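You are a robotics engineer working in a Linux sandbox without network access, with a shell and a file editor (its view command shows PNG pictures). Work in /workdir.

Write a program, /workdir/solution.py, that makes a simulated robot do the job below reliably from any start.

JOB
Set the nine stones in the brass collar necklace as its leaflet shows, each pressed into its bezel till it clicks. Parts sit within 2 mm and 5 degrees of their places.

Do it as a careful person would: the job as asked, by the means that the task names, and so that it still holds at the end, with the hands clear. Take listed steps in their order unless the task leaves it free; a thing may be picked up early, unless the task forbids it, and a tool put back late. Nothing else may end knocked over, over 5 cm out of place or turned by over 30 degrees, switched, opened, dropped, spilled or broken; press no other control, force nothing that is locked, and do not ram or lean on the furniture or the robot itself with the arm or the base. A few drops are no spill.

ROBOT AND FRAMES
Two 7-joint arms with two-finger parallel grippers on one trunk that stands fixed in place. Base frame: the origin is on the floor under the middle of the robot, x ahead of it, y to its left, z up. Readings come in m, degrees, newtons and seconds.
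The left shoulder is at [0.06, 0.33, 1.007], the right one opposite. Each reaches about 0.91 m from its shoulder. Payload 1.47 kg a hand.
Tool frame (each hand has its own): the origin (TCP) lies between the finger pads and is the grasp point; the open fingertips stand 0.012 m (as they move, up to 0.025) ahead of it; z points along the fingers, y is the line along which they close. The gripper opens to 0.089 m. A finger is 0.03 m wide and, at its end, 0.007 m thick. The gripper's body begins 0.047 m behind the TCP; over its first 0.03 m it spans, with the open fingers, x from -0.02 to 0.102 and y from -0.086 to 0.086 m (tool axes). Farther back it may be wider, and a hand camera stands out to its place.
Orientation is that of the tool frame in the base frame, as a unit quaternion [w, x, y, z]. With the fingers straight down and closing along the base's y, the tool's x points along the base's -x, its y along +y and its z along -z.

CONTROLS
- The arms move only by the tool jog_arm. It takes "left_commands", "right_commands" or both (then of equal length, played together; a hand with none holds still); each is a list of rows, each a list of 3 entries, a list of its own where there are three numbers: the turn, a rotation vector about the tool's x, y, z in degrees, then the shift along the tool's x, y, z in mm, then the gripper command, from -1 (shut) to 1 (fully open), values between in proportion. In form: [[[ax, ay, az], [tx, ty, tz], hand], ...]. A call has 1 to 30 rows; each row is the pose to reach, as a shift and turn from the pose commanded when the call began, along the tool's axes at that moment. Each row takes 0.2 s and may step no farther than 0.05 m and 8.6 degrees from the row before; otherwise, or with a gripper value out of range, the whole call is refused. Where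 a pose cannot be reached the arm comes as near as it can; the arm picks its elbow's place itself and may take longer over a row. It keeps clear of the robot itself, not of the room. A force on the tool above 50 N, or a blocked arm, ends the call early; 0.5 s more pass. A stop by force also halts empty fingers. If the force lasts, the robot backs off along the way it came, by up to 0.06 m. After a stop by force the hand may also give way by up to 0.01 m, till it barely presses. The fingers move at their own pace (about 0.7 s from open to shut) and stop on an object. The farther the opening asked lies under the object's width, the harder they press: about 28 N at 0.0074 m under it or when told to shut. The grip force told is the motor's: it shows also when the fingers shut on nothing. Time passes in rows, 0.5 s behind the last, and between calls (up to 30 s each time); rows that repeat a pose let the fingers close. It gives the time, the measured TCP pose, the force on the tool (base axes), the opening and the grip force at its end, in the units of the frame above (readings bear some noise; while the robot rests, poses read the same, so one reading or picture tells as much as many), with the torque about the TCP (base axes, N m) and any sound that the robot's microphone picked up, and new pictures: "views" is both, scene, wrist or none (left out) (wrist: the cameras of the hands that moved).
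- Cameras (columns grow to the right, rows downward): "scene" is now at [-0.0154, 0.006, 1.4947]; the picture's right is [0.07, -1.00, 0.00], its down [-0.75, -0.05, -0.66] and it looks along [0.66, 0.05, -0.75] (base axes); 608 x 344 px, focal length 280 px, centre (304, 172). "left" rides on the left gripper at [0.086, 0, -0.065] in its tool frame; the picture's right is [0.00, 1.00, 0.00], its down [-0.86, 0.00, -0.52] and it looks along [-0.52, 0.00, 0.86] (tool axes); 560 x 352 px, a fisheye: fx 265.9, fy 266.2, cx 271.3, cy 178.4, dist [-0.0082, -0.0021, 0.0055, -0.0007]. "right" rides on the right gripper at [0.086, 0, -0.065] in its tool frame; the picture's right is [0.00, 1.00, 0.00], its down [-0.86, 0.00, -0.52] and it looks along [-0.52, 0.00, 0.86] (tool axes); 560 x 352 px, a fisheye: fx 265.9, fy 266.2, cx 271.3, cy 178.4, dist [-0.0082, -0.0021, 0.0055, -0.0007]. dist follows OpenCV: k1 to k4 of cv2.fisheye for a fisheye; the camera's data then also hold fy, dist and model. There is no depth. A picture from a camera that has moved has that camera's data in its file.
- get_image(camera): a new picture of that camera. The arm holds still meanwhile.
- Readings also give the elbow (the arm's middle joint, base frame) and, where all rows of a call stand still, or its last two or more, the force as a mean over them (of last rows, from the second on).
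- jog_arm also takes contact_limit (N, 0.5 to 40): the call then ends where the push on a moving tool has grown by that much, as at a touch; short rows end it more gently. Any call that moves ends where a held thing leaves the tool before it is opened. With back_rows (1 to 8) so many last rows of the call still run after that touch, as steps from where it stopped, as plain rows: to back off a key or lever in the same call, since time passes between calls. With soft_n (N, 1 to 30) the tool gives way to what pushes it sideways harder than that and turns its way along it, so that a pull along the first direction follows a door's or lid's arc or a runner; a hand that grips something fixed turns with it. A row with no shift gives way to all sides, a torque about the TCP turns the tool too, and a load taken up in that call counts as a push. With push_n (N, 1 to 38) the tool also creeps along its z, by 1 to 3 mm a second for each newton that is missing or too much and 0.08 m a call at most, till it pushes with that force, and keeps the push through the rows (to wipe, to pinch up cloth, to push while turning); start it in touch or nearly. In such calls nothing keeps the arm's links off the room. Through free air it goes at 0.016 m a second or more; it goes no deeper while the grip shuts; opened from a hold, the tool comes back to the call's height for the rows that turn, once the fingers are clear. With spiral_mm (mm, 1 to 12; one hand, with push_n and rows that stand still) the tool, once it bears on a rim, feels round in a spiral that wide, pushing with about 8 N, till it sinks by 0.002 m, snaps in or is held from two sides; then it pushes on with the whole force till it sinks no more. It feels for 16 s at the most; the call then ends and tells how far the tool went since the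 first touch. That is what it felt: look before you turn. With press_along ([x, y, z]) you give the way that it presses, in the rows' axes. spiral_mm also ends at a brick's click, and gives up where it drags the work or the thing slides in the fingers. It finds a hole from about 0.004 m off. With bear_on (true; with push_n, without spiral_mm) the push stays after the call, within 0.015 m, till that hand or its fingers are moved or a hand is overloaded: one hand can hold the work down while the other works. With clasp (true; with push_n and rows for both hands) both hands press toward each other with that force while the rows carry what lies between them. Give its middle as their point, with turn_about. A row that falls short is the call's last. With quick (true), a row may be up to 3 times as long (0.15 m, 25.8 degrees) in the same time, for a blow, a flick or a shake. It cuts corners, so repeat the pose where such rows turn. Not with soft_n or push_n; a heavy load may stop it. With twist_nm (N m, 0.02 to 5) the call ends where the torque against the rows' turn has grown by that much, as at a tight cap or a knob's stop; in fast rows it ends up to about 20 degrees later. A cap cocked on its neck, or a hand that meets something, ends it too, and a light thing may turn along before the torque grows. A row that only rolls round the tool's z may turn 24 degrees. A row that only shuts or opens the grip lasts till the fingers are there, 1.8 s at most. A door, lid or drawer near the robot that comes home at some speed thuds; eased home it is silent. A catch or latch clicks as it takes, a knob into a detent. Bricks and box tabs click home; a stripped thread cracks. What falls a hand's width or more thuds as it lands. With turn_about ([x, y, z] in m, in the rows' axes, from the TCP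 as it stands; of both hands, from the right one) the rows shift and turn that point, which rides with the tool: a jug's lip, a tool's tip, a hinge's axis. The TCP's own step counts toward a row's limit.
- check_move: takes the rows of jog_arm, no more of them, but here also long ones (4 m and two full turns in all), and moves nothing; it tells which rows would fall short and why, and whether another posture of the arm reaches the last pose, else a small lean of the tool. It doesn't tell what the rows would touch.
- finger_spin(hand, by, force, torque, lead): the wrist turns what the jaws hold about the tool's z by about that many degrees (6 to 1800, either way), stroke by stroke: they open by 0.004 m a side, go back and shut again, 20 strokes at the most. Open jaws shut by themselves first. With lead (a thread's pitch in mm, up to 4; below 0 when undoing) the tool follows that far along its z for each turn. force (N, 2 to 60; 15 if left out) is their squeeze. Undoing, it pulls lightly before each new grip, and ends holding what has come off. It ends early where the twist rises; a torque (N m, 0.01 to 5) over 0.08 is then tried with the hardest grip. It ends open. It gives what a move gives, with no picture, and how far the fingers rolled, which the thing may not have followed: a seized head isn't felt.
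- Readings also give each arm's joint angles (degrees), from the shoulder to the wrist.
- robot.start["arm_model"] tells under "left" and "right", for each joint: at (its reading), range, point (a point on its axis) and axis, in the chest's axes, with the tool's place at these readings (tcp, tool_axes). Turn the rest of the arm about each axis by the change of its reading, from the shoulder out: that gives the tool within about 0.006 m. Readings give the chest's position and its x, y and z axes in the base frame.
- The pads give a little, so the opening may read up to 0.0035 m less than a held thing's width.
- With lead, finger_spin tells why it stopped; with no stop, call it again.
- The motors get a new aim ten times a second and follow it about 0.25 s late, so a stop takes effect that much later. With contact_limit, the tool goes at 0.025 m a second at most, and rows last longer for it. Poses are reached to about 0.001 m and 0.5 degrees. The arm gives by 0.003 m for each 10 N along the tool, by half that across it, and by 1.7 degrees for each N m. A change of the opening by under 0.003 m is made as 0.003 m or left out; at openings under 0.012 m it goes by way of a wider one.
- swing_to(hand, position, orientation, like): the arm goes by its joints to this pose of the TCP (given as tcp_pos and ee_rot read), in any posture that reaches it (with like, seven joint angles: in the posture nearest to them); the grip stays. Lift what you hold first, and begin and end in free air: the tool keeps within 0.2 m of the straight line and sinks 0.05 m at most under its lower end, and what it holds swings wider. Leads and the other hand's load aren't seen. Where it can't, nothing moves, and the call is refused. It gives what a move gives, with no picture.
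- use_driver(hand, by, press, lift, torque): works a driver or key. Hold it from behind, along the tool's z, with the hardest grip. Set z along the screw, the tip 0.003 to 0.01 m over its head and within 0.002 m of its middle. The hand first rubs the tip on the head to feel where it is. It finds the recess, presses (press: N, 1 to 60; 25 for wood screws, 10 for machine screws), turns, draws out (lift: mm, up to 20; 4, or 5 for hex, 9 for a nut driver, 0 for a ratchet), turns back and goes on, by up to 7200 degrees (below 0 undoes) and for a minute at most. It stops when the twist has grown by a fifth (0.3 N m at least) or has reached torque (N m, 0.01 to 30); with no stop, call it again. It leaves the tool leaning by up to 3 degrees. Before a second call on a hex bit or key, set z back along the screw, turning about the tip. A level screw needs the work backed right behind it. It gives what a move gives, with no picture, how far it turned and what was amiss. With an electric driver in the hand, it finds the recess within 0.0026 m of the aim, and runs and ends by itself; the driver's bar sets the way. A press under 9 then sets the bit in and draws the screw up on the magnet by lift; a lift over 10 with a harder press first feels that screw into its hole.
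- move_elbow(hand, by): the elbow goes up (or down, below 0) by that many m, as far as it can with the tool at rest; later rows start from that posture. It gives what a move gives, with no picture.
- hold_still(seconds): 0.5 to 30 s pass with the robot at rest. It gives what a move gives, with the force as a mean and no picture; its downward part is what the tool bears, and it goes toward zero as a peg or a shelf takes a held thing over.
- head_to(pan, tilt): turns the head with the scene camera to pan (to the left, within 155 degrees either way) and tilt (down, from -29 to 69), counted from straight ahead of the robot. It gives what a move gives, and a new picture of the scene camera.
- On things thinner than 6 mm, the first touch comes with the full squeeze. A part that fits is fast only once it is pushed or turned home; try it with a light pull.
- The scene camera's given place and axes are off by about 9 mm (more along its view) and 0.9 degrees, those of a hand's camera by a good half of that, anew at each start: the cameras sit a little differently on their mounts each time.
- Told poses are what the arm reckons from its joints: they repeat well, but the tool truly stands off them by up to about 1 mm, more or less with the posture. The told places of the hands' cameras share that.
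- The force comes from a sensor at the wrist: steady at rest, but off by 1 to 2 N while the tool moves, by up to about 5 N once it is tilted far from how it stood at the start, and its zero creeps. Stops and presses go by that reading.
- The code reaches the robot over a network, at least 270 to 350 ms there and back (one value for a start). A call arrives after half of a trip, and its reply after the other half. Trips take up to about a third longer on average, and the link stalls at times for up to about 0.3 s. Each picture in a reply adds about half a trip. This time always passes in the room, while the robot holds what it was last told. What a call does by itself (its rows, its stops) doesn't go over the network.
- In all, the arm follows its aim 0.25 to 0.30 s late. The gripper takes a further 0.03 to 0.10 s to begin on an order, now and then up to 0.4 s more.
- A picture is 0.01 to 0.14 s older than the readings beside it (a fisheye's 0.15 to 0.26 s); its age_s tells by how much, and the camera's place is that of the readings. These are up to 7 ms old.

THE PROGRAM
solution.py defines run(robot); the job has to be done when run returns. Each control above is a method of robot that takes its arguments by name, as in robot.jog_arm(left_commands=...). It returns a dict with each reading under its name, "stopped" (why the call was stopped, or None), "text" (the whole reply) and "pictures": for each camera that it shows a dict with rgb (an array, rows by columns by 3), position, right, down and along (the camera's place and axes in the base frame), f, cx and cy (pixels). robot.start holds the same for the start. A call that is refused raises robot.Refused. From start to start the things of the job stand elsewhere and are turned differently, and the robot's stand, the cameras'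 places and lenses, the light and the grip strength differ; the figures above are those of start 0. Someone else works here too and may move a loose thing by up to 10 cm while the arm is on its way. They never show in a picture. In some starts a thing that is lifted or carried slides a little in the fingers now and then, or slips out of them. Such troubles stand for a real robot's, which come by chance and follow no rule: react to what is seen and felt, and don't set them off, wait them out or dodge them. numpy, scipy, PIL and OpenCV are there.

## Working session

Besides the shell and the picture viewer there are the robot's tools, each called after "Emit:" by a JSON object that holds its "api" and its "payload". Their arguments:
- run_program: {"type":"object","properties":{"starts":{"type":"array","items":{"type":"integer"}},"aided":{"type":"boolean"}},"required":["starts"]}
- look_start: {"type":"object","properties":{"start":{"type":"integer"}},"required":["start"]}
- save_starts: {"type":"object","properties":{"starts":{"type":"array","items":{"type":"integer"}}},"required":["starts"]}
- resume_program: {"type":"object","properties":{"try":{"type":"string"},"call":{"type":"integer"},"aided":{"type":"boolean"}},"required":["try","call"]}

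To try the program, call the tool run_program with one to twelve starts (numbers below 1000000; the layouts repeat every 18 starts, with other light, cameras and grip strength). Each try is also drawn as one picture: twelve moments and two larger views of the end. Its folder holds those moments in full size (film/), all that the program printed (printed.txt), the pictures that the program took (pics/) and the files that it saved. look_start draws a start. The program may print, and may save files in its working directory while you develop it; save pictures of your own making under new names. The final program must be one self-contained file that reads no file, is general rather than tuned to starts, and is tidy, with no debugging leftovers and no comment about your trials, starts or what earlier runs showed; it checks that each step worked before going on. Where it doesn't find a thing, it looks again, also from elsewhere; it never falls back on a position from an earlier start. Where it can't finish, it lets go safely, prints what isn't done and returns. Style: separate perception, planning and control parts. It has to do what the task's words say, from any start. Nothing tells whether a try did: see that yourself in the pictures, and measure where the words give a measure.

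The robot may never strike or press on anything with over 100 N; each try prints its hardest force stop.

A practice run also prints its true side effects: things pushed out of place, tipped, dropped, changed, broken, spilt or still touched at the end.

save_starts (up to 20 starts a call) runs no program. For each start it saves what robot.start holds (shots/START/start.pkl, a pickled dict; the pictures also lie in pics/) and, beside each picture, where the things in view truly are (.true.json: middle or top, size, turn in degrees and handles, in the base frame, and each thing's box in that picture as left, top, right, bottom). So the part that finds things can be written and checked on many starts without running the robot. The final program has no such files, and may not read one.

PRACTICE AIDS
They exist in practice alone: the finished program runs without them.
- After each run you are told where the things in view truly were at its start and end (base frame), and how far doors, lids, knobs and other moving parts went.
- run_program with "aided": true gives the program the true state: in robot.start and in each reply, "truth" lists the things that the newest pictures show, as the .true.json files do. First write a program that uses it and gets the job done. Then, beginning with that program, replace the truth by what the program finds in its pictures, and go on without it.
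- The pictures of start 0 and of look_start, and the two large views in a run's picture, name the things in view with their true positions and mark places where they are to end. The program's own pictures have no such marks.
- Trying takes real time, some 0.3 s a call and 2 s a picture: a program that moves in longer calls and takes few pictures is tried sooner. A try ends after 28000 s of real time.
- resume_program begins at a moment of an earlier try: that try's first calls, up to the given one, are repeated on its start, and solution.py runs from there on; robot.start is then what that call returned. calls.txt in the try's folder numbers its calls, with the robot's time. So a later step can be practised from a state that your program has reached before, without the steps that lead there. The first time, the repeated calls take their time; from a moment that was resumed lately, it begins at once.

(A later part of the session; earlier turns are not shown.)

View /workdir/dev/v/scenes0.png

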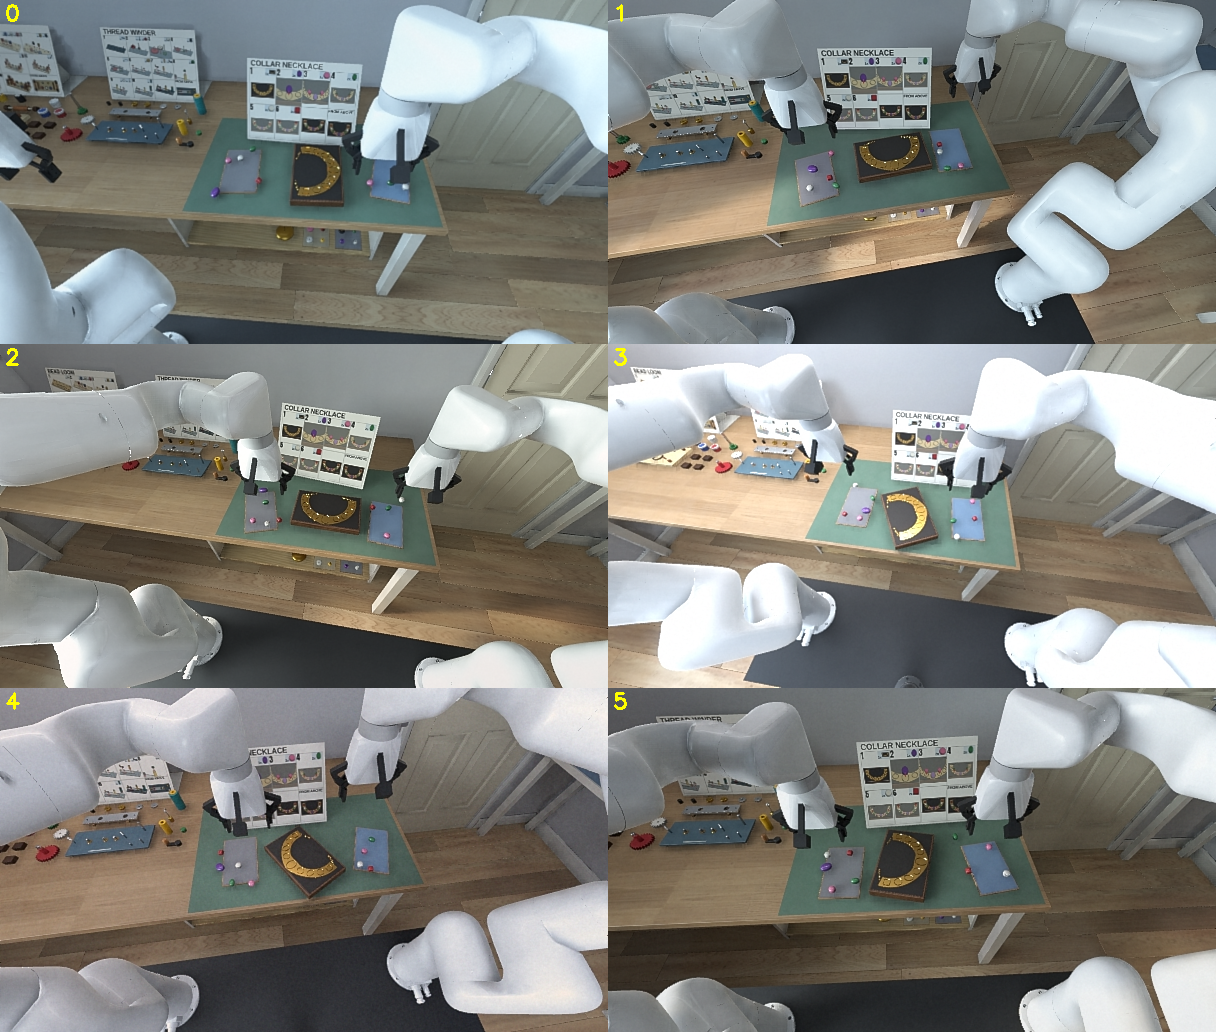

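View /workdir/dev/v/scenes1.png

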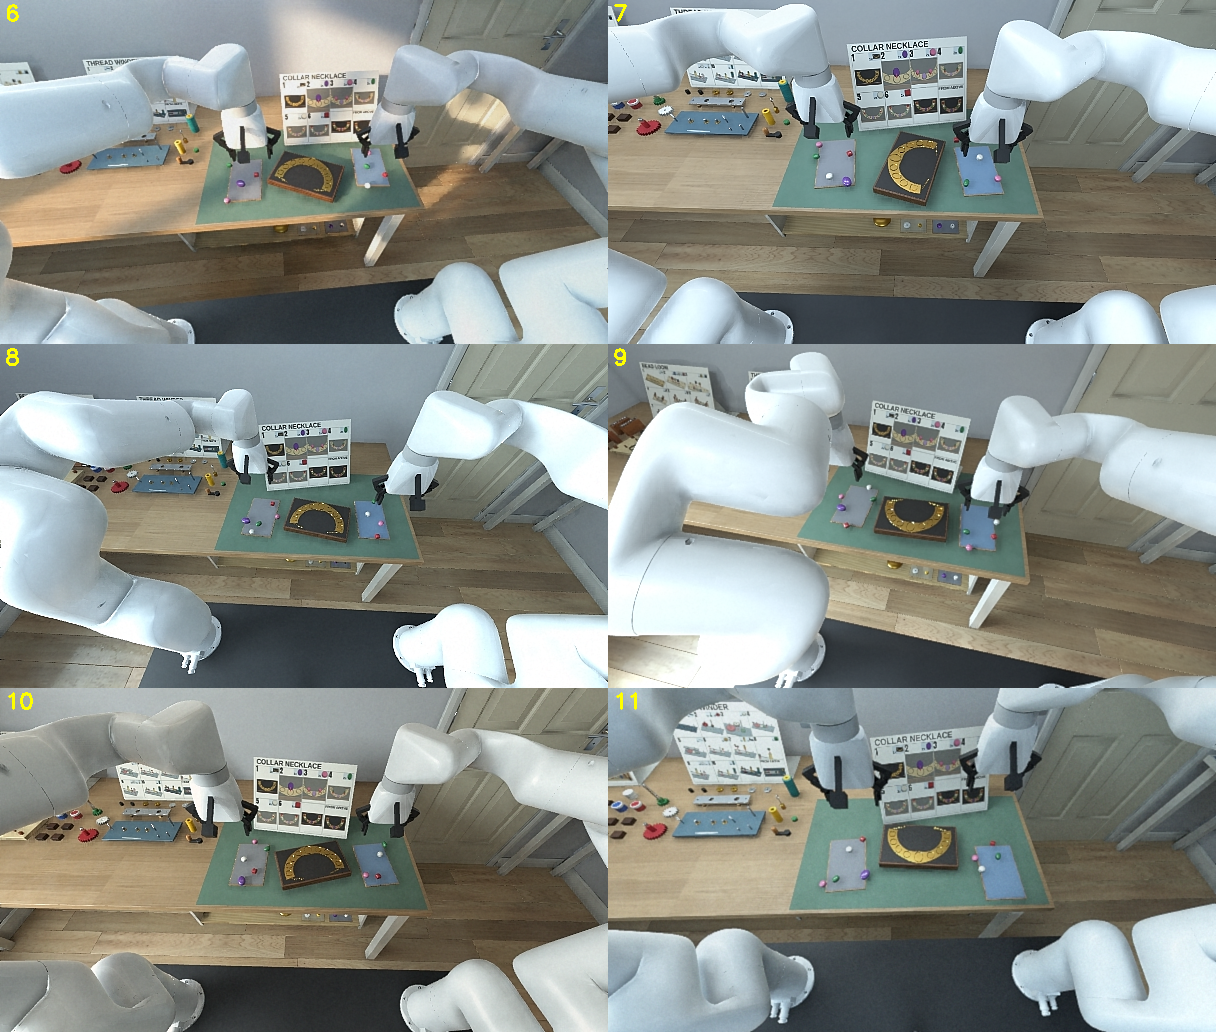

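View /workdir/dev/v/scenes2.png

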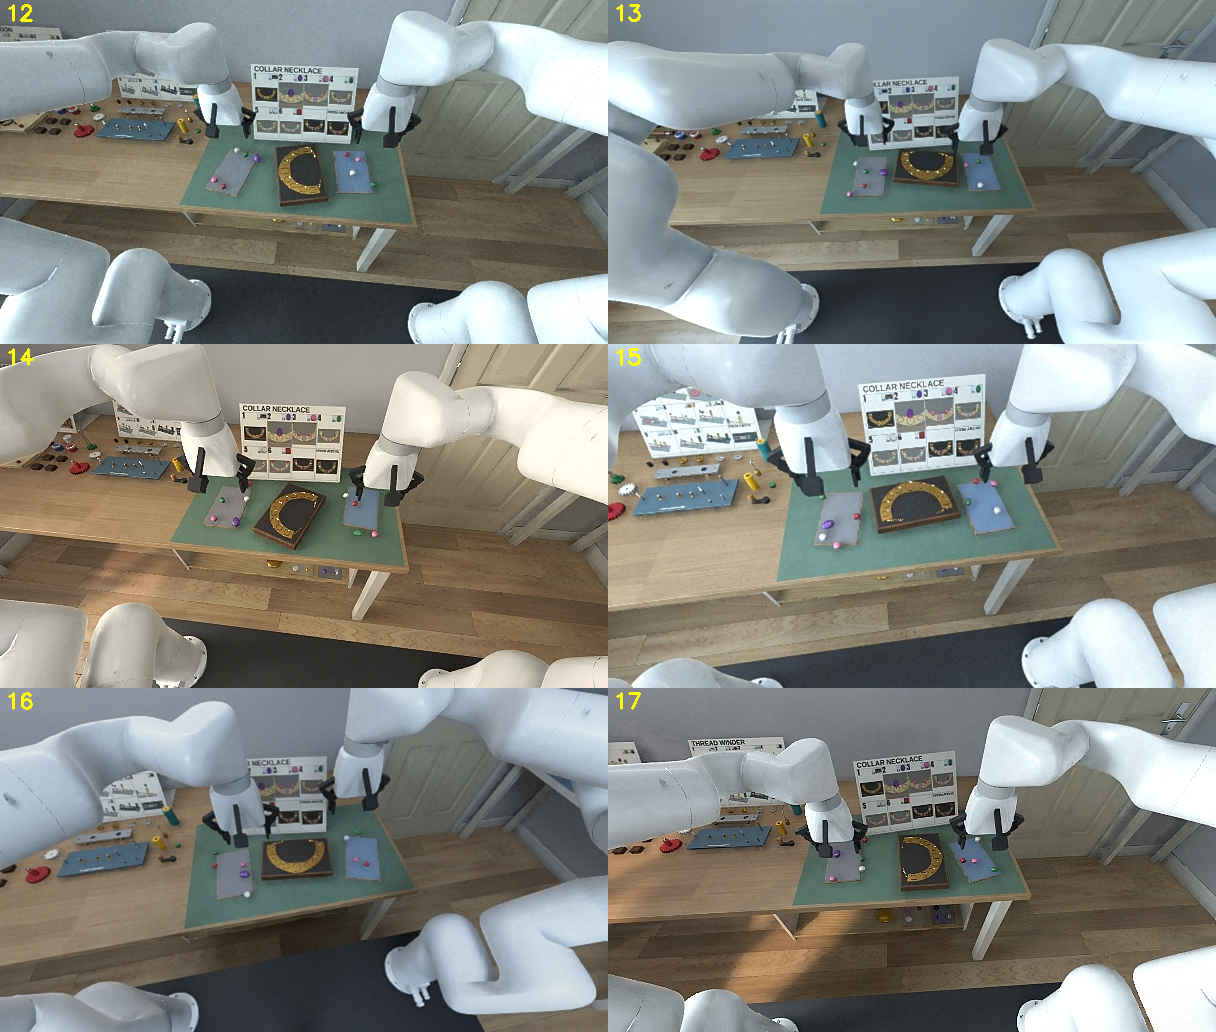

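```bash
cd /workdir; mkdir -p dev; cat > dev/base.py <<'EOF'
import numpy as np, cv2, pickle
from scipy.spatial.transform import Rotation as Rot
DOWN = np.diag([-1., 1., -1.])
def rz(d): return Rot.from_euler('z', d, degrees=True).as_matrix()
def ry(d): return Rot.from_euler('y', d, degrees=True).as_matrix()
def rx(d): return Rot.from_euler('x', d, degrees=True).as_matrix()
def q2m(q): return Rot.from_quat([q[1], q[2], q[3], q[0]]).as_matrix()
def m2q(m):
    q = Rot.from_matrix(m).as_quat(); return [float(q[3]), float(q[0]), float(q[1]), float(q[2])]
class Bot:
    def __init__(s, robot):
        s.r = robot; s.last = robot.start; s.grip = {h: min(1., 2*robot.start[h+'_opening']/0.0888-1) for h in ('left','right')}; s.n = 0; s.log=[]
    def pose(s, h):
        return np.array(s.last[h+'_tcp_pos']), q2m(s.last[h+'_ee_rot'])
    def upd(s, r):
        s.last = {**s.last, **r}; return r
    def rows(s, h, p, R, step=0.04, ang=8., grip=None):
        p0, R0 = s.pose(h)
        d = R0.T @ (np.array(p)-p0); w = Rot.from_matrix(R0.T @ R).as_rotvec(degrees=True)
        n = int(max(1, np.ceil(np.linalg.norm(d)/step), np.ceil(np.linalg.norm(w)/ang)))
        g = s.grip[h] if grip is None else grip
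        return [[(w*k/n).tolist(), (d*1000*k/n).tolist(), float(g)] for k in range(1, n+1)]
    def go(s, h, p, R, step=0.04, ang=8., grip=None, hold=1, **kw):
        if grip is not None: s.grip[h] = grip
        while True:
            rows = s.rows(h, p, R, step, ang)
            if len(rows)+hold <= 30: break
            r = s.upd(s.r.jog_arm(**{h+'_commands': rows[:28]}))
            if r['stopped']: print('STOP', r['stopped']); return r
        r = s.upd(s.r.jog_arm(**{h+'_commands': rows+[rows[-1]]*hold}, **kw))
        if r['stopped']: print('STOP', r['stopped'])
        return r
    def still(s, h, grip=None, n=3, **kw):
        if grip is not None: s.grip[h] = grip
        return s.upd(s.r.jog_arm(**{h+'_commands': [[[0,0,0],[0,0,0],float(s.grip[h])]]*n}, **kw))
    def pic(s, h, tag=''):
        r = s.r.get_image(camera=h)
        rec = dict(pic=r['pictures'][h], hand=h, tag=tag, truth=r.get('truth'), state={k:v for k,v in s.last.items() if k not in ('pictures','text','arm_model','truth')})
        s.log.append(rec); return rec
    def save(s, name='log.pkl'):
        pickle.dump(s.log, open(name,'wb'))
def g_of(w): return 2*w/0.0888-1
def aim(target, R, dist):
    """tcp position so that the camera looks at target from dist"""
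    return np.array(target) - R @ np.array([-0.5176,0,0.8556])*dist - R @ np.array([0.086,0,-0.065])
EOF
cat dev/base.py > solution.py; cat >> solution.py <<'EOF'
def run(robot):
    b = Bot(robot)
    print(robot.start.get('truth'))
    h='left'
    # leaflet
    R = ry(-45) @ DOWN
    r=b.go(h, [0.56,-0.03,0.98], R); print(r['text'])
    rec=b.pic(h,'leaf'); print({k:(v if k!='rgb' else 0) for k,v in rec['pic'].items()})
    for y in (0.07,-0.03,-0.13):
        for z in (1.0,0.92):
            b.go(h,[0.68,y,z],R); b.pic(h,'leaf')
    b.go(h,[0.5,-0.04,0.95],DOWN)
    R = ry(25) @ DOWN
    b.go(h, aim([0.569,-0.043,0.77],R,0.22), R); b.pic(h,'collar')
    b.go(h, aim([0.53,-0.043,0.77],R,0.13), R); b.pic(h,'collar')
    b.go(h, [0.51,-0.043,0.80], DOWN); b.pic(h,'collar')
    b.go(h, [0.51,-0.043,0.85], DOWN)
    b.go(h, [0.559,0.25,0.85], DOWN); b.pic(h,'stones')
    b.go(h, [0.559,0.25,0.78], DOWN); b.pic(h,'stones')
    b.go(h, [0.509,0.188,0.78], DOWN); b.pic(h,'stones')
    b.go(h, [0.509,0.188,0.88], DOWN)
    b.save()
EOF
```

```text
(no output)
```

Emit:
{"api": "run_program", "payload": {"starts": [1], "aided": true}}

```text
start 1: the program ran to its end; ended at 35 s after 29 calls; force stops 0; side effects: none; picture: runs/003_start1/film.png
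truly, at the start (base frame, m): brass collar on its setting block middle [0.569, -0.043, 0.758], turned -86.0 degrees; square red stone middle [0.509, 0.188, 0.753], turned 99.0 degrees; round white stone middle [0.56, -0.227, 0.753], turned -96.0 degrees; oval green stone middle [0.479, -0.236, 0.753], turned -8.0 degrees; round pink stone middle [0.625, 0.184, 0.751], turned 78.0 degrees; large purple stone middle [0.559, 0.25, 0.753], turned -25.0 degrees; round pink stone middle [0.482, -0.288, 0.753], turned 17.0 degrees; oval green stone middle [0.473, 0.166, 0.753], turned 140.0 degrees; round white stone middle [0.477, 0.254, 0.753], turned -23.0 degrees; square red stone middle [0.597, -0.235, 0.753], turned -169.0 degrees; blue stone board middle [0.575, -0.272, 0.743], turned -92.0 degrees; grey stone board middle [0.528, 0.239, 0.743], turned -79.0 degrees; necklace leaflet middle [0.826, -0.026, 0.873], turned -99.0 degrees
truly, at the end (base frame, m): brass collar on its setting block middle [0.569, -0.043, 0.758], turned -86.0 degrees; square red stone middle [0.509, 0.188, 0.753], turned 99.0 degrees; round white stone middle [0.56, -0.227, 0.753], turned -96.0 degrees; oval green stone middle [0.479, -0.236, 0.753], turned -8.0 degrees; round pink stone middle [0.625, 0.184, 0.751], turned 78.0 degrees; large purple stone middle [0.559, 0.25, 0.753], turned -25.0 degrees; round pink stone middle [0.482, -0.288, 0.753], turned 17.0 degrees; oval green stone middle [0.473, 0.166, 0.753], turned 140.0 degrees; round white stone middle [0.477, 0.254, 0.753], turned -23.0 degrees; square red stone middle [0.597, -0.235, 0.753], turned -169.0 degrees; grey stone board middle [0.528, 0.239, 0.743], turned -79.0 degrees; blue stone board middle [0.575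, -0.272, 0.743], turned -92.0 degrees; crank handle middle [0.665, 0.479, 0.759], turned -90.0 degrees; spindle cap middle [0.735, 0.45, 0.747], turned 90.0 degrees; necklace leaflet middle [0.826, -0.026, 0.873], turned -99.0 degrees; empty yellow core middle [0.735, 0.51, 0.771], turned -90.0 degrees
]}, {'name': 'round pink stone', 'centre': [0.625, 0.184, 0.751], 'size': [0.022, 0.022, 0.015], 'yaw': 78.0, 'tilt': 23, 'foot_top_z': [0.738, 0.763]}, {'name': 'large purple stone', 'centre': [0.559, 0.25, 0.753], 'size': [0.027, 0.038, 0.015], 'yaw': -25.0, 'tilt': 0, 'foot_top_z': [0.746, 0.761]}, {'name': 'round pink stone', 'centre': [0.482, -0.288, 0.753], 'size': [0.022, 0.022, 0.015], 'yaw': 17.0, 'tilt': 0, 'foot_top_z': [0.746, 0.761]}, {'name': 'oval green stone', 'centre': [0.473, 0.166, 0.753], 'size': [0.018, 0.027, 0.015], 'yaw': 140.0, 'tilt': 0, 'foot_top_z': [0.746, 0.761]}, {'name': 'round white stone', 'centre': [0.477, 0.254, 0.753], 'size': [0.022, 0.022, 0.015], 'yaw': -23.0, 'tilt': 0, 'foot_top_z': [0.746, 0.761]}, {'name': 'square red stone', 'centre': [0.597, -0.235, 0.753], 'size': [0.018, 0.018, 0.015], 'yaw': -169.0, 'tilt': 0, 'foot_top_z': [0.746, 0.761]}, {'name': 'blue stone board', 'centre': [0.575, -0.272, 0.743], 'size': [0.13, 0.21, 0.006], 'yaw': -92.0, 'tilt': 0, 'foot_top_z': [0.74, 0.746]}, {'name': 'grey stone board', 'centre': [0.528, 0.239, 0.743], 'size': [0.13, 0.21, 0.006], 'yaw': -79.0, 'tilt': 0, 'foot_top_z': [0.74, 0.746]}, {'name': 'necklace leaflet', 'centre': [0.826, -0.026, 0.873], 'size': [0.42, 0.193, 0.265], 'yaw': -99.0, 'tilt': 0, 'foot_top_z': [0.74, 1.005]}]
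time_s: 2.1
left_tcp_pos: [0.5599, -0.0305, 0.9802]
left_ee_rot: [0.381, 0.001, 0.925, 0.0]
left_ft_force: [-0.1, 0.3, -0.1]
left_ft_torque: [-0.03, -0.02, -0.05]
left_opening: 0.0888
left_grasp_force: 0.1
left_joint angles: [44.7, 10.6, -3.5, 114.6, -58.5, 32.3, -93.8]
left_elbow: [0.1368, 0.2579, 1.2853]
right_tcp_pos: [0.5868, -0.299, 1.0019]
right_ee_rot: [0.001, -0.001, 1.0, -0.001]
right_ft_force: [-0.1, -0.1, 0.1]
right_ft_torque: [0.02, -0.01, 0.0]
right_opening: 0.0888
right_grasp_force: 0.2
right_joint angles: [-61.1, 36.6, 84.5, 96.9, -37.0, 81.2, -151.4]
right_elbow: [0.192, -0.461, 1.2388]
left joints allow a turn about the tool's z of: [80.0, -270.0]
chest position: [-0.0001, 0.0001, 1.0071]
chest axes: [[1.0, -0.0001, 0.0], [0.0001, 1.0, 0.0], [0.0, 0.0, 1.0]]
head pan, tilt: [-9.8, 54.9]
{'position': array([ 0.4535, -0.0297,  0.9652]), 'right': array([1.1e-03, 1.0e+00, 1.0e-04]), 'down': array([ 2.426e-01, -4.000e-04,  9.702e-01]), 'along': array([ 0.9702, -0.001 , -0.2426]), 'f': 265.9, 'cx': 271.3, 'cy': 178.4, 'fy': 266.2, 'dist': array([-0.0082, -0.0021,  0.0055, -0.0007]), 'model': 'fisheye', 'age_s': 0.241, 'rgb': 0}
```

```bash
cd /workdir; ls runs/003_start1 runs/003_start1/pics; cat runs/003_start1/calls.txt | cut -c1-200 | head; python3 -c "
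import pickle, numpy as np, cv2
from PIL import Image
L=pickle.load(open('runs/003_start1/log.pkl','rb'))
ims=[r['pic']['rgb'][::-1,::-1] for r in L[:7]]
Image.fromarray(cv2.resize(ims[0],None,fx=2,fy=2,interpolation=cv2.INTER_CUBIC)).save('dev/v/a.png')
m=np.vstack([np.hstack([ims[1+k+2*i] for i in range(3)]) for k in range(2)])
Image.fromarray(m).save('dev/v/b.png')
"
```

```text
runs/003_start1:
calls.txt
film
film.png
log.pkl
pics
printed.txt
solution.py

runs/003_start1/pics:
000_left.json
000_left.png
000_right.json
000_right.png
000_scene.json
000_scene.png
002_left.json
002_left.png
004_left.json
004_left.png
007_left.json
007_left.png
009_left.json
009_left.png
011_left.json
011_left.png
014_left.json
014_left.png
016_left.json
016_left.png
020_left.json
020_left.png
022_left.json
022_left.png
024_left.json
024_left.png
028_left.json
028_left.png
030_left.json
030_left.png
033_left.json
033_left.png
1 2.1 s jog_arm
2 2.5 s get_image
3 4.6 s jog_arm
4 4.9 s get_image
5 6.8 s jog_arm
6 7.1 s get_image
7 9.0 s jog_arm
8 9.3 s get_image
9 11.1 s jog_arm
10 11.4 s get_image
```

View /workdir/dev/v/a.png

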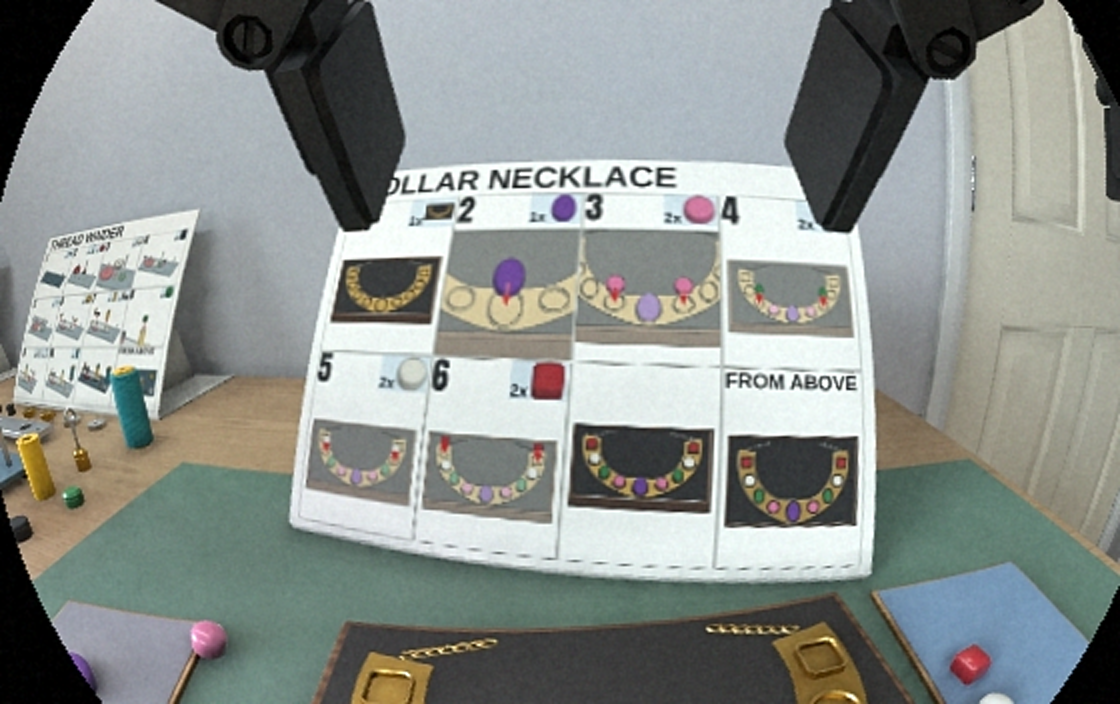

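View /workdir/dev/v/b.png

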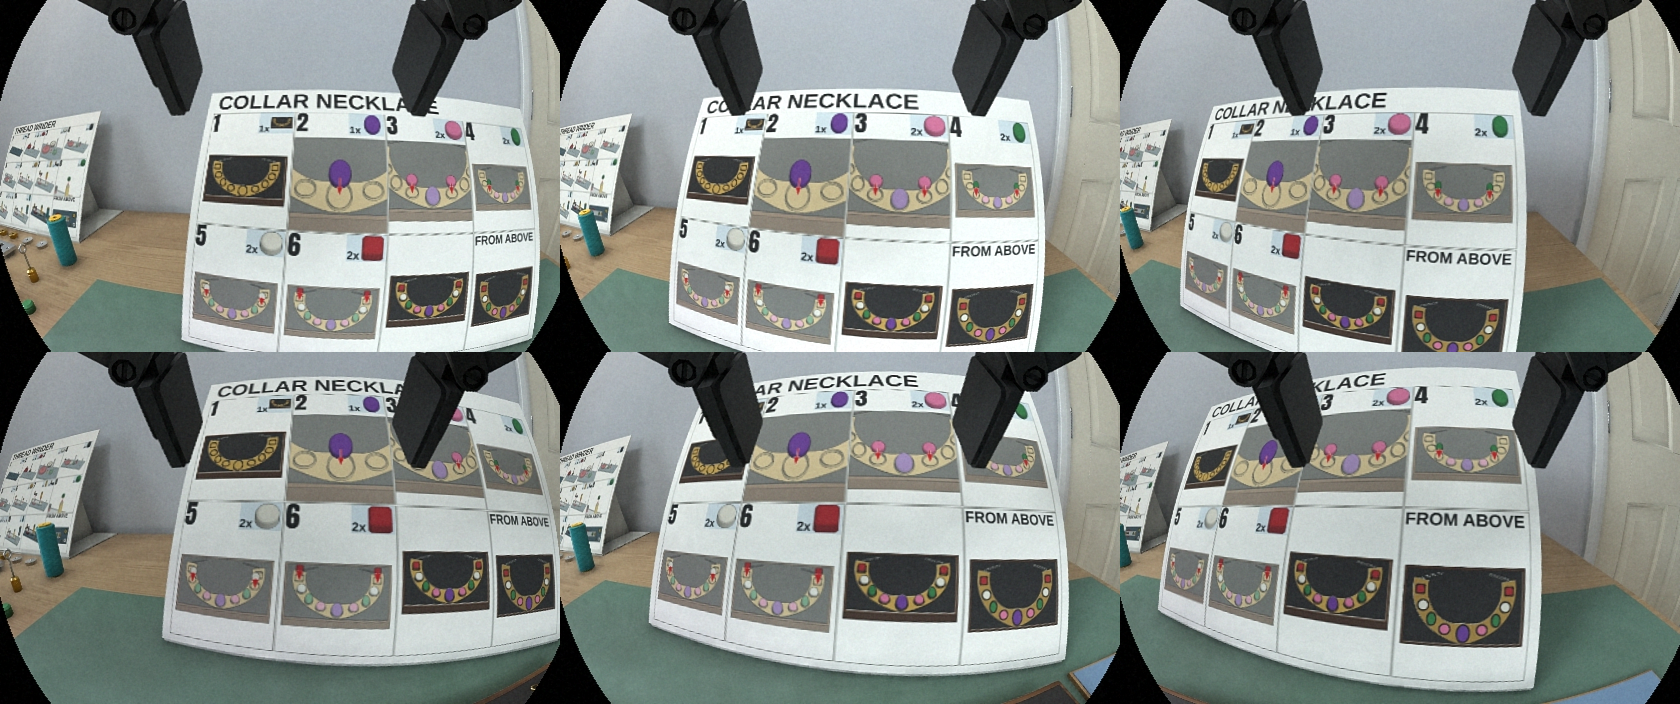

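```bash
cd /workdir; python3 -c "
import pickle, numpy as np, cv2
from PIL import Image
L=pickle.load(open('runs/003_start1/log.pkl','rb'))
ims=[cv2.resize(r['pic']['rgb'][::-1,::-1],None,fx=1.6,fy=1.6,interpolation=cv2.INTER_CUBIC) for r in L[7:]]
m=np.vstack([np.hstack([ims[k+2*i] for k in range(2)]) for i in range(3)])
Image.fromarray(m).save('dev/v/b.png')
"
```

```text
(no output)
```

View /workdir/dev/v/b.png

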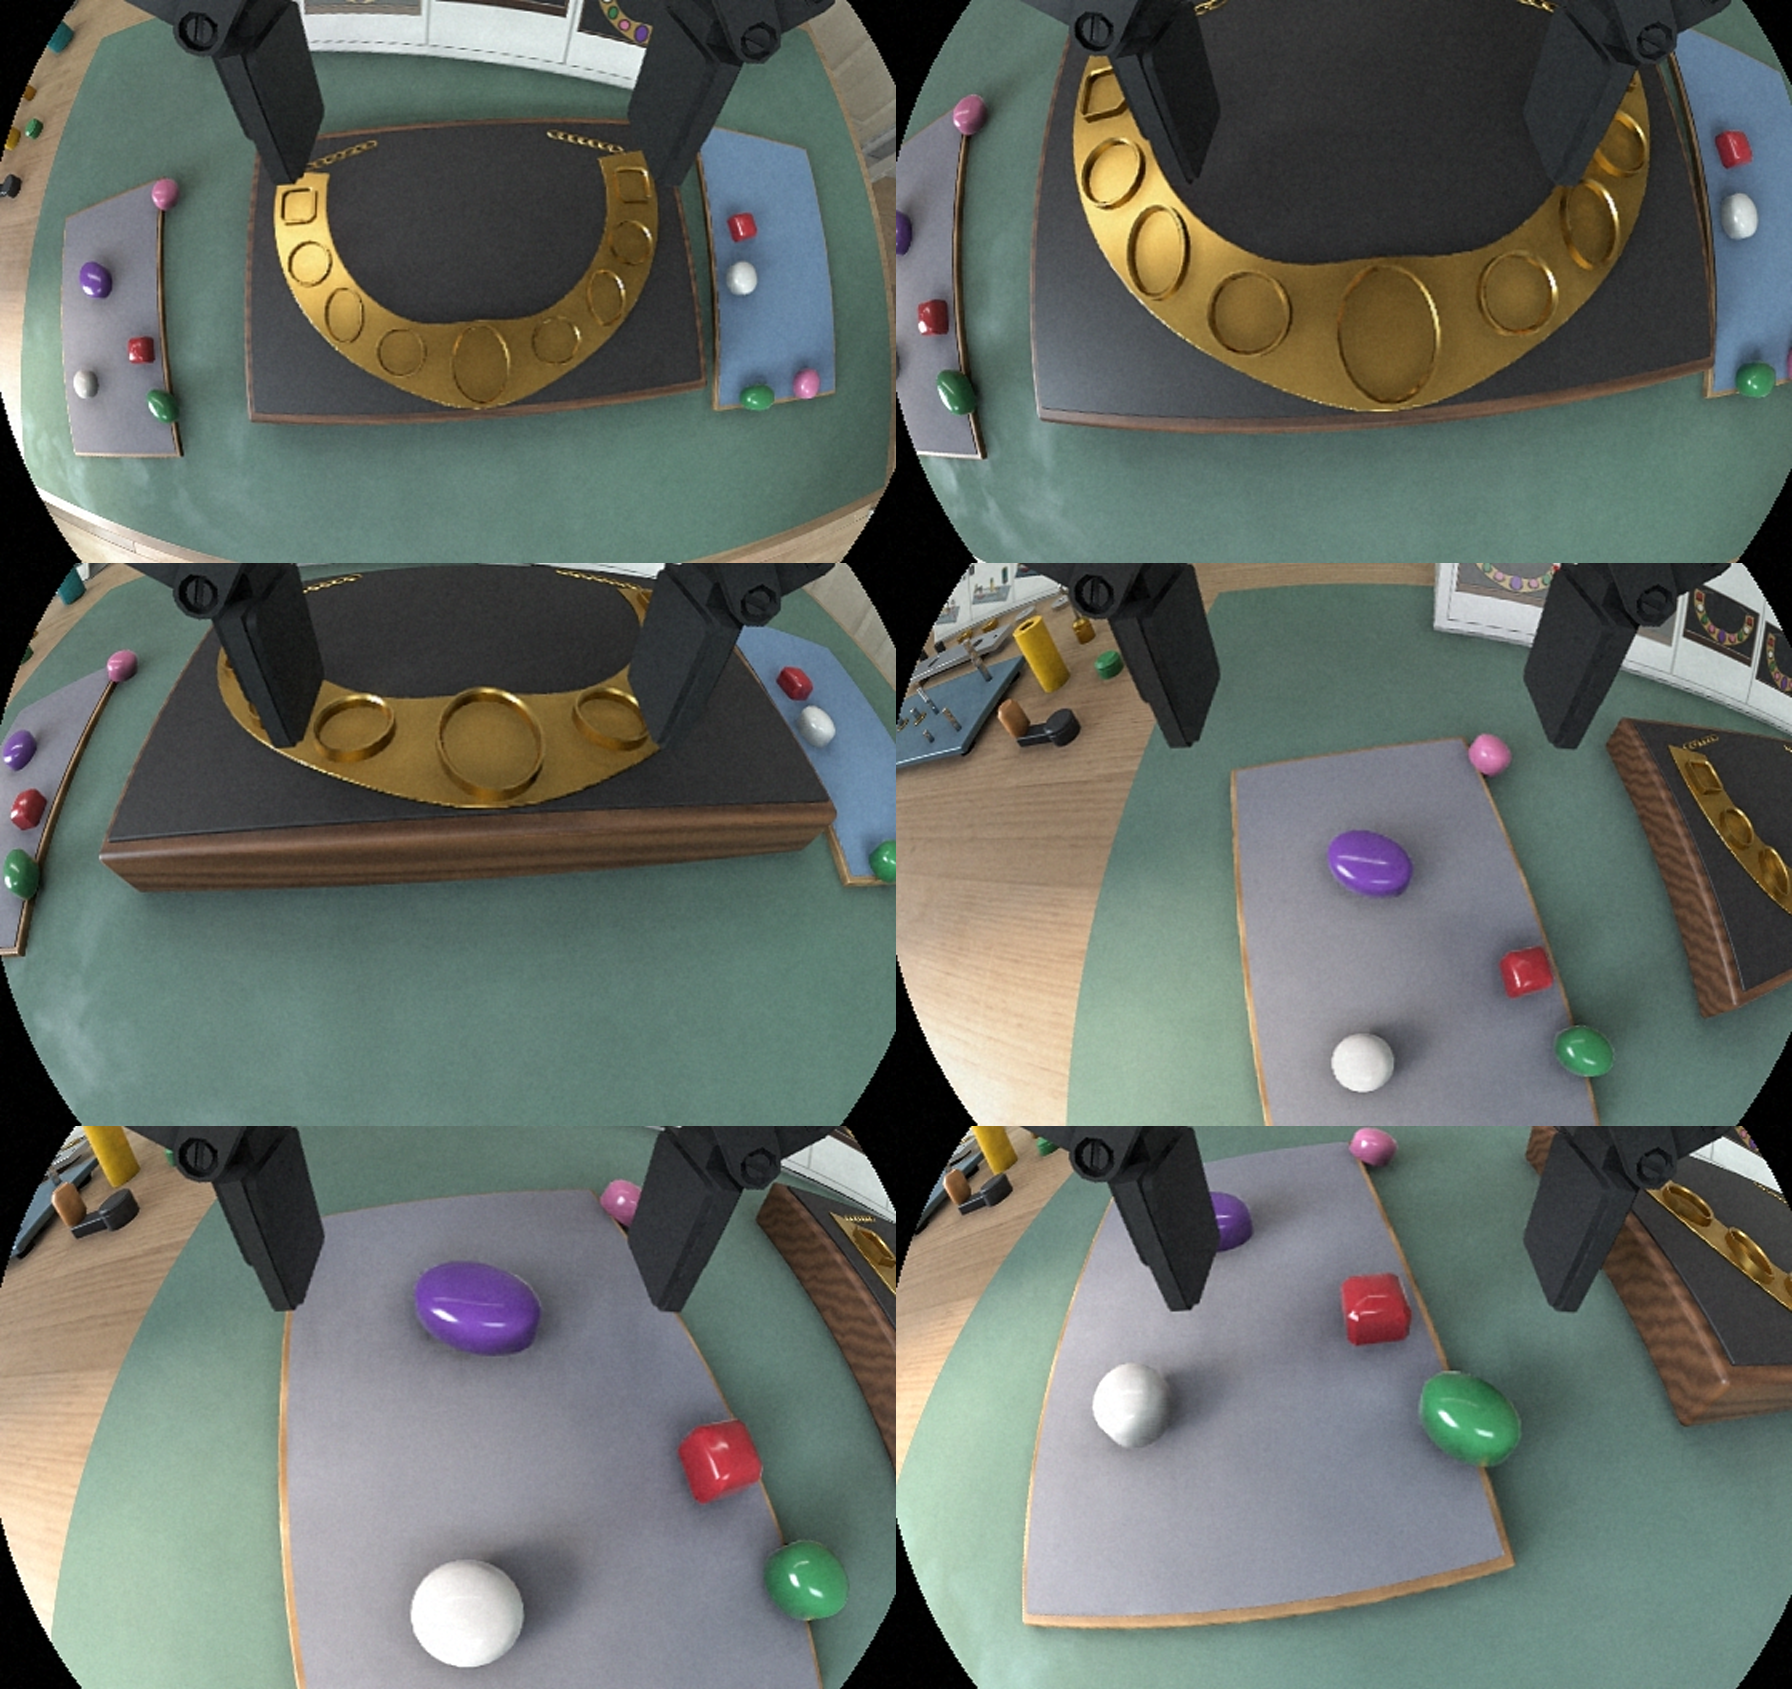

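```bash
cd /workdir; cat >> dev/base.py <<'EOF'
def yaw_of(R): return np.degrees(np.arctan2(-R[0,1], R[1,1]))
def turn(b, h, p, yaw, tilt=0., **kw):
    """go to p with world yaw, taking the way round that joint 7 allows"""
    sh = np.array([0.06, 0.33 if h=='left' else -0.33]); sg = 1 if h=='left' else -1
    p0, R0 = b.pose(h); y0 = yaw_of(R0)
    az = lambda q: np.degrees(np.arctan2(q[1]-sh[1], q[0]-sh[0]))
    j7 = b.last[h+'_joint angles'][6]
    dy = (yaw-y0+180)%360-180
    j = j7+sg*(dy-(az(p)-az(p0)))
    if j>175: dy -= sg*360
    if j<-175: dy += sg*360
    n = int(np.ceil(abs(dy)/120))
    for k in range(1,n):
        b.go(h, p0+(np.array(p)-p0)*k/n, rz(y0+dy*k/n)@ry(tilt)@DOWN, hold=0)
    return b.go(h, p, rz(yaw)@ry(tilt)@DOWN, **kw)
EOF
cat dev/base.py > solution.py; cat >> solution.py <<'EOF'
def run(robot):
    b = Bot(robot)
    h='left'
    b.go('right',[0.4,-0.4,1.05],DOWN)
    c=np.array([0.56,-0.043,0.77])
    for yaw in (-10,40,90,140,190,240):
        for tilt,dist in ((20,0.21),(-5,0.19)):
            R=rz(yaw)@ry(tilt)@DOWN
            turn(b,h,aim(c,R,dist),yaw,tilt,hold=2); b.pic(h,'collar'); print(yaw,tilt,b.last['left_joint angles'],b.pose(h)[0].round(4),aim(c,R,dist).round(4))
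    # low views of the bezels
    for yaw,p in ((90,[0.585,0.06,0.80]),(90,[0.54,0.04,0.80]),(0,[0.51,-0.043,0.80]),(0,[0.55,-0.12,0.80])):
        turn(b,h,[p[0],p[1],0.86],yaw); turn(b,h,p,yaw,hold=2); b.pic(h,'low'); turn(b,h,[p[0],p[1],0.86],yaw)
    S={'purple':[0.559,0.25],'red':[0.509,0.188],'white':[0.477,0.254],'green':[0.473,0.166]}
    for k,yaw in enumerate((20,80,140,200,260)):
        for name,q in S.items():
            R=rz(yaw)@ry(-12)@DOWN
            p=np.array([q[0],q[1],0.80])-rz(yaw)@[0.012,0,0]
            turn(b,h,p+[0,0,0.012],yaw,-12); b.pic(h,name)
    turn(b,h,[0.42,0.30,0.86],200)
    for w in (0.0888,0.06,0.04,0.027,0.018,0.0):
        b.still(h,g_of(w),n=5); b.pic(h,'fing'); print(w,b.last['left_opening'])
    b.save()
EOF
```

```text
(no output)
```

Emit:
{"api": "run_program", "payload": {"starts": [1]}}

```text
start 1: the program ran to its end; ended at 127 s after 95 calls; force stops 0; side effects: none; picture: runs/004_start1/film.png
truly, at the start (base frame, m): brass collar on its setting block middle [0.569, -0.043, 0.758], turned -86.0 degrees; square red stone middle [0.509, 0.188, 0.753], turned 99.0 degrees; round white stone middle [0.56, -0.227, 0.753], turned -96.0 degrees; oval green stone middle [0.479, -0.236, 0.753], turned -8.0 degrees; round pink stone middle [0.625, 0.184, 0.751], turned 78.0 degrees; large purple stone middle [0.559, 0.25, 0.753], turned -25.0 degrees; round pink stone middle [0.482, -0.288, 0.753], turned 17.0 degrees; oval green stone middle [0.473, 0.166, 0.753], turned 140.0 degrees; round white stone middle [0.477, 0.254, 0.753], turned -23.0 degrees; square red stone middle [0.597, -0.235, 0.753], turned -169.0 degrees; blue stone board middle [0.575, -0.272, 0.743], turned -92.0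 degrees; grey stone board middle [0.528, 0.239, 0.743], turned -79.0 degrees; necklace leaflet middle [0.826, -0.026, 0.873], turned -99.0 degrees
truly, at the end (base frame, m): brass collar on its setting block middle [0.582, 0.012, 0.758], turned -86.0 degrees; square red stone middle [0.509, 0.188, 0.753], turned 99.0 degrees; round white stone middle [0.56, -0.227, 0.753], turned -96.0 degrees; oval green stone middle [0.479, -0.236, 0.753], turned -8.0 degrees; round pink stone middle [0.625, 0.184, 0.751], turned 78.0 degrees; large purple stone middle [0.559, 0.25, 0.753], turned -25.0 degrees; round pink stone middle [0.482, -0.288, 0.753], turned 17.0 degrees; oval green stone middle [0.473, 0.166, 0.753], turned 140.0 degrees; round white stone middle [0.477, 0.254, 0.753], turned -23.0 degrees; square red stone middle [0.597, -0.235, 0.753], turned -169.0 degrees; grey stone board middle [0.528, 0.239, 0.743], turned -79.0 degrees; crank handle middle [0.665, 0.479, 0.759], turned -90.0 degrees; spindle cap middle [0.735, 0.45, 0.747], turned 90.0 degrees; blue stone board middle [0.575, -0.272, 0.743], turned -92.0 degrees; empty yellow core middle [0.735, 0.51, 0.771], turned -90.0 degrees; thread guide middle [0.8, 0.51, 0.776], turned -90.0 degrees
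-10 20 [33.3, 70.1, -4.4, 18.1, 11.7, 109.6, -156.4] [ 0.5723 -0.0391  0.8892] [ 0.5776 -0.0461  0.8855]
-10 -5 [46.7, 28.7, -9.9, 96.6, 2.9, 50.6, -153.4] [ 0.5398 -0.0397  0.8676] [ 0.5395 -0.0394  0.8661]
40 20 [35.5, 42.6, -10.9, 70.2, 26.4, 77.7, -121.1] [ 0.5736 -0.0318  0.8849] [ 0.5737 -0.0315  0.8855]
40 -5 [54.9, 35.0, -19.1, 87.5, 6.9, 58.2, -104.2] [ 0.5443 -0.0559  0.8669] [ 0.5441 -0.0564  0.8661]
90 20 [47.2, 26.9, -19.5, 99.6, 34.7, 49.7, -81.2] [ 0.5601 -0.0252  0.8854] [ 0.56   -0.0251  0.8855]
90 -5 [57.5, 43.5, -26.9, 75.0, 15.3, 68.3, -59.3] [ 0.5592 -0.0635  0.8658] [ 0.56   -0.0638  0.8661]
140 20 [70.4, 23.8, -36.2, 111.9, 28.3, 31.3, -23.3] [ 0.5464 -0.0316  0.8853] [ 0.5463 -0.0315  0.8855]
140 -5 [56.2, 49.3, -32.5, 66.7, 24.0, 75.5, -14.5] [ 0.5766 -0.0563  0.8663] [ 0.5759 -0.0564  0.8661]
190 20 [89.8, 37.2, -55.8, 104.1, 21.6, 41.2, 38.7] [ 0.5425 -0.046   0.8856] [ 0.5424 -0.0461  0.8855]
190 -5 [58.4, 48.8, -39.2, 70.9, 32.8, 75.2, 28.2] [ 0.5805 -0.04    0.8658] [ 0.5805 -0.0394  0.8661]
240 20 [81.4, 54.4, -58.8, 75.7, 25.2, 73.0, 88.2] [ 0.5504 -0.0579  0.886 ] [ 0.5511 -0.0585  0.8855]
240 -5 [68.0, 46.1, -50.1, 83.4, 42.0, 69.4, 70.3] [ 0.571  -0.0249  0.8657] [ 0.5704 -0.025   0.8661]
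0.0888 0.0888
0.06 0.0599
0.04 0.04
0.027 0.0266
0.018 0.0181
0.0 0.0
```

```bash
cd /workdir; cat runs/004_start1/printed.txt
```

```text
-10 20 [33.3, 70.1, -4.4, 18.1, 11.7, 109.6, -156.4] [ 0.5723 -0.0391  0.8892] [ 0.5776 -0.0461  0.8855]
-10 -5 [46.7, 28.7, -9.9, 96.6, 2.9, 50.6, -153.4] [ 0.5398 -0.0397  0.8676] [ 0.5395 -0.0394  0.8661]
40 20 [35.5, 42.6, -10.9, 70.2, 26.4, 77.7, -121.1] [ 0.5736 -0.0318  0.8849] [ 0.5737 -0.0315  0.8855]
40 -5 [54.9, 35.0, -19.1, 87.5, 6.9, 58.2, -104.2] [ 0.5443 -0.0559  0.8669] [ 0.5441 -0.0564  0.8661]
90 20 [47.2, 26.9, -19.5, 99.6, 34.7, 49.7, -81.2] [ 0.5601 -0.0252  0.8854] [ 0.56   -0.0251  0.8855]
90 -5 [57.5, 43.5, -26.9, 75.0, 15.3, 68.3, -59.3] [ 0.5592 -0.0635  0.8658] [ 0.56   -0.0638  0.8661]
140 20 [70.4, 23.8, -36.2, 111.9, 28.3, 31.3, -23.3] [ 0.5464 -0.0316  0.8853] [ 0.5463 -0.0315  0.8855]
140 -5 [56.2, 49.3, -32.5, 66.7, 24.0, 75.5, -14.5] [ 0.5766 -0.0563  0.8663] [ 0.5759 -0.0564  0.8661]
190 20 [89.8, 37.2, -55.8, 104.1, 21.6, 41.2, 38.7] [ 0.5425 -0.046   0.8856] [ 0.5424 -0.0461  0.8855]
190 -5 [58.4, 48.8, -39.2, 70.9, 32.8, 75.2, 28.2] [ 0.5805 -0.04    0.8658] [ 0.5805 -0.0394  0.8661]
240 20 [81.4, 54.4, -58.8, 75.7, 25.2, 73.0, 88.2] [ 0.5504 -0.0579  0.886 ] [ 0.5511 -0.0585  0.8855]
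240 -5 [68.0, 46.1, -50.1, 83.4, 42.0, 69.4, 70.3] [ 0.571  -0.0249  0.8657] [ 0.5704 -0.025   0.8661]
0.0888 0.0888
0.06 0.0599
0.04 0.04
0.027 0.0266
0.018 0.0181
0.0 0.0
```

```bash
cd /workdir; cat > dev/cam.py <<'EOF'
import numpy as np, cv2, pickle
from PIL import Image
from scipy.spatial.transform import Rotation as Rot
def q2m(q): return Rot.from_quat([q[1], q[2], q[3], q[0]]).as_matrix()
class Cam:
    def __init__(s, pic, corr=None):
        s.pic=pic; s.rgb=pic['rgb']; s.p=np.array(pic['position'],float)
        M=np.array([pic['right'],pic['down'],pic['along']],float).T
        u,_,vt=np.linalg.svd(M); s.R=u@vt
        if corr is not None:
            s.p=s.p+s.R@corr[:3]; s.R=s.R@Rot.from_rotvec(corr[3:6]).as_matrix()
        s.f=np.array([pic['f'],pic.get('fy',pic['f'])]); s.c=np.array([pic['cx'],pic['cy']]); s.k=pic.get('dist')
    def proj(s,P):
        X=(np.asarray(P)-s.p)@s.R
        if s.k is None: return X[...,:2]/X[...,2:]*s.f+s.c
        r=np.hypot(X[...,0],X[...,1])+1e-12; t=np.arctan2(r,X[...,2]); t2=t*t; k=s.k
        d=t*(1+t2*(k[0]+t2*(k[1]+t2*(k[2]+t2*k[3]))))
        return X[...,:2]*(d/r)[...,None]*s.f+s.c
    def ray(s,uv):
        m=(np.asarray(uv,float)-s.c)/s.f
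        if s.k is None: X=np.concatenate([m,np.ones(m.shape[:-1]+(1,))],-1); X/=np.linalg.norm(X,axis=-1,keepdims=True)
        else:
            d=np.hypot(m[...,0],m[...,1])+1e-12; t=d.copy(); k=s.k
            for _ in range(6):
                t2=t*t; t=d/(1+t2*(k[0]+t2*(k[1]+t2*(k[2]+t2*k[3]))))
            X=np.concatenate([m*(np.sin(t)/d)[...,None],np.cos(t)[...,None]],-1)
        return X@s.R.T
    def plane(s,uv,z):
        r=s.ray(uv); return s.p+r*((z-s.p[2])/r[...,2])[...,None]
    def sample(s,P,img=None):
        uv=s.proj(P).astype(np.float32)
        return cv2.remap(s.rgb if img is None else img,uv[...,0],uv[...,1],cv2.INTER_CUBIC)
def mosaic(ims,cols,name,scale=1):
    h=max(i.shape[0] for i in ims); w=max(i.shape[1] for i in ims)
    rows=(len(ims)+cols-1)//cols; m=np.zeros((rows*h,cols*w,3),np.uint8)
    for k,i in enumerate(ims):
        if i.ndim==2: i=np.dstack([i]*3)
        m[k//cols*h:k//cols*h+i.shape[0],k%cols*w:k%cols*w+i.shape[1]]=i
    if scale!=1: m=cv2.resize(m,None,fx=scale,fy=scale,interpolation=cv2.INTER_AREA if scale<1 else cv2.INTER_CUBIC)
    Image.fromarray(m).save('/workdir/dev/v/'+name+'.png')
def crop(img,uv,r,z):
    M=np.array([[z,0,r*z-z*uv[0]],[0,z,r*z-z*uv[1]]],float)
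    return cv2.warpAffine(img,M,(2*r*z,2*r*z),flags=cv2.INTER_CUBIC)
def load(run,name='log.pkl'):
    import glob
    return pickle.load(open(glob.glob(f'/workdir/runs/{run:03d}_*/')[0]+name,'rb'))
EOF
cd dev; python3 -c "
from cam import *
L=load(4)
mosaic([r['pic']['rgb'][::-1,::-1] for r in L[:16]],4,'a',0.75)
S={'purple':[0.559,0.25],'red':[0.509,0.188],'white':[0.477,0.254],'green':[0.473,0.166]}
ims=[]
for n in S:
    for r in L:
        if r['tag']==n:
            c=Cam(r['pic']); ims.append(crop(c.rgb,c.proj(S[n]+[0.753]),45,3)[::-1,::-1])
mosaic(ims,5,'b')
"
```

```text
(no output)
```

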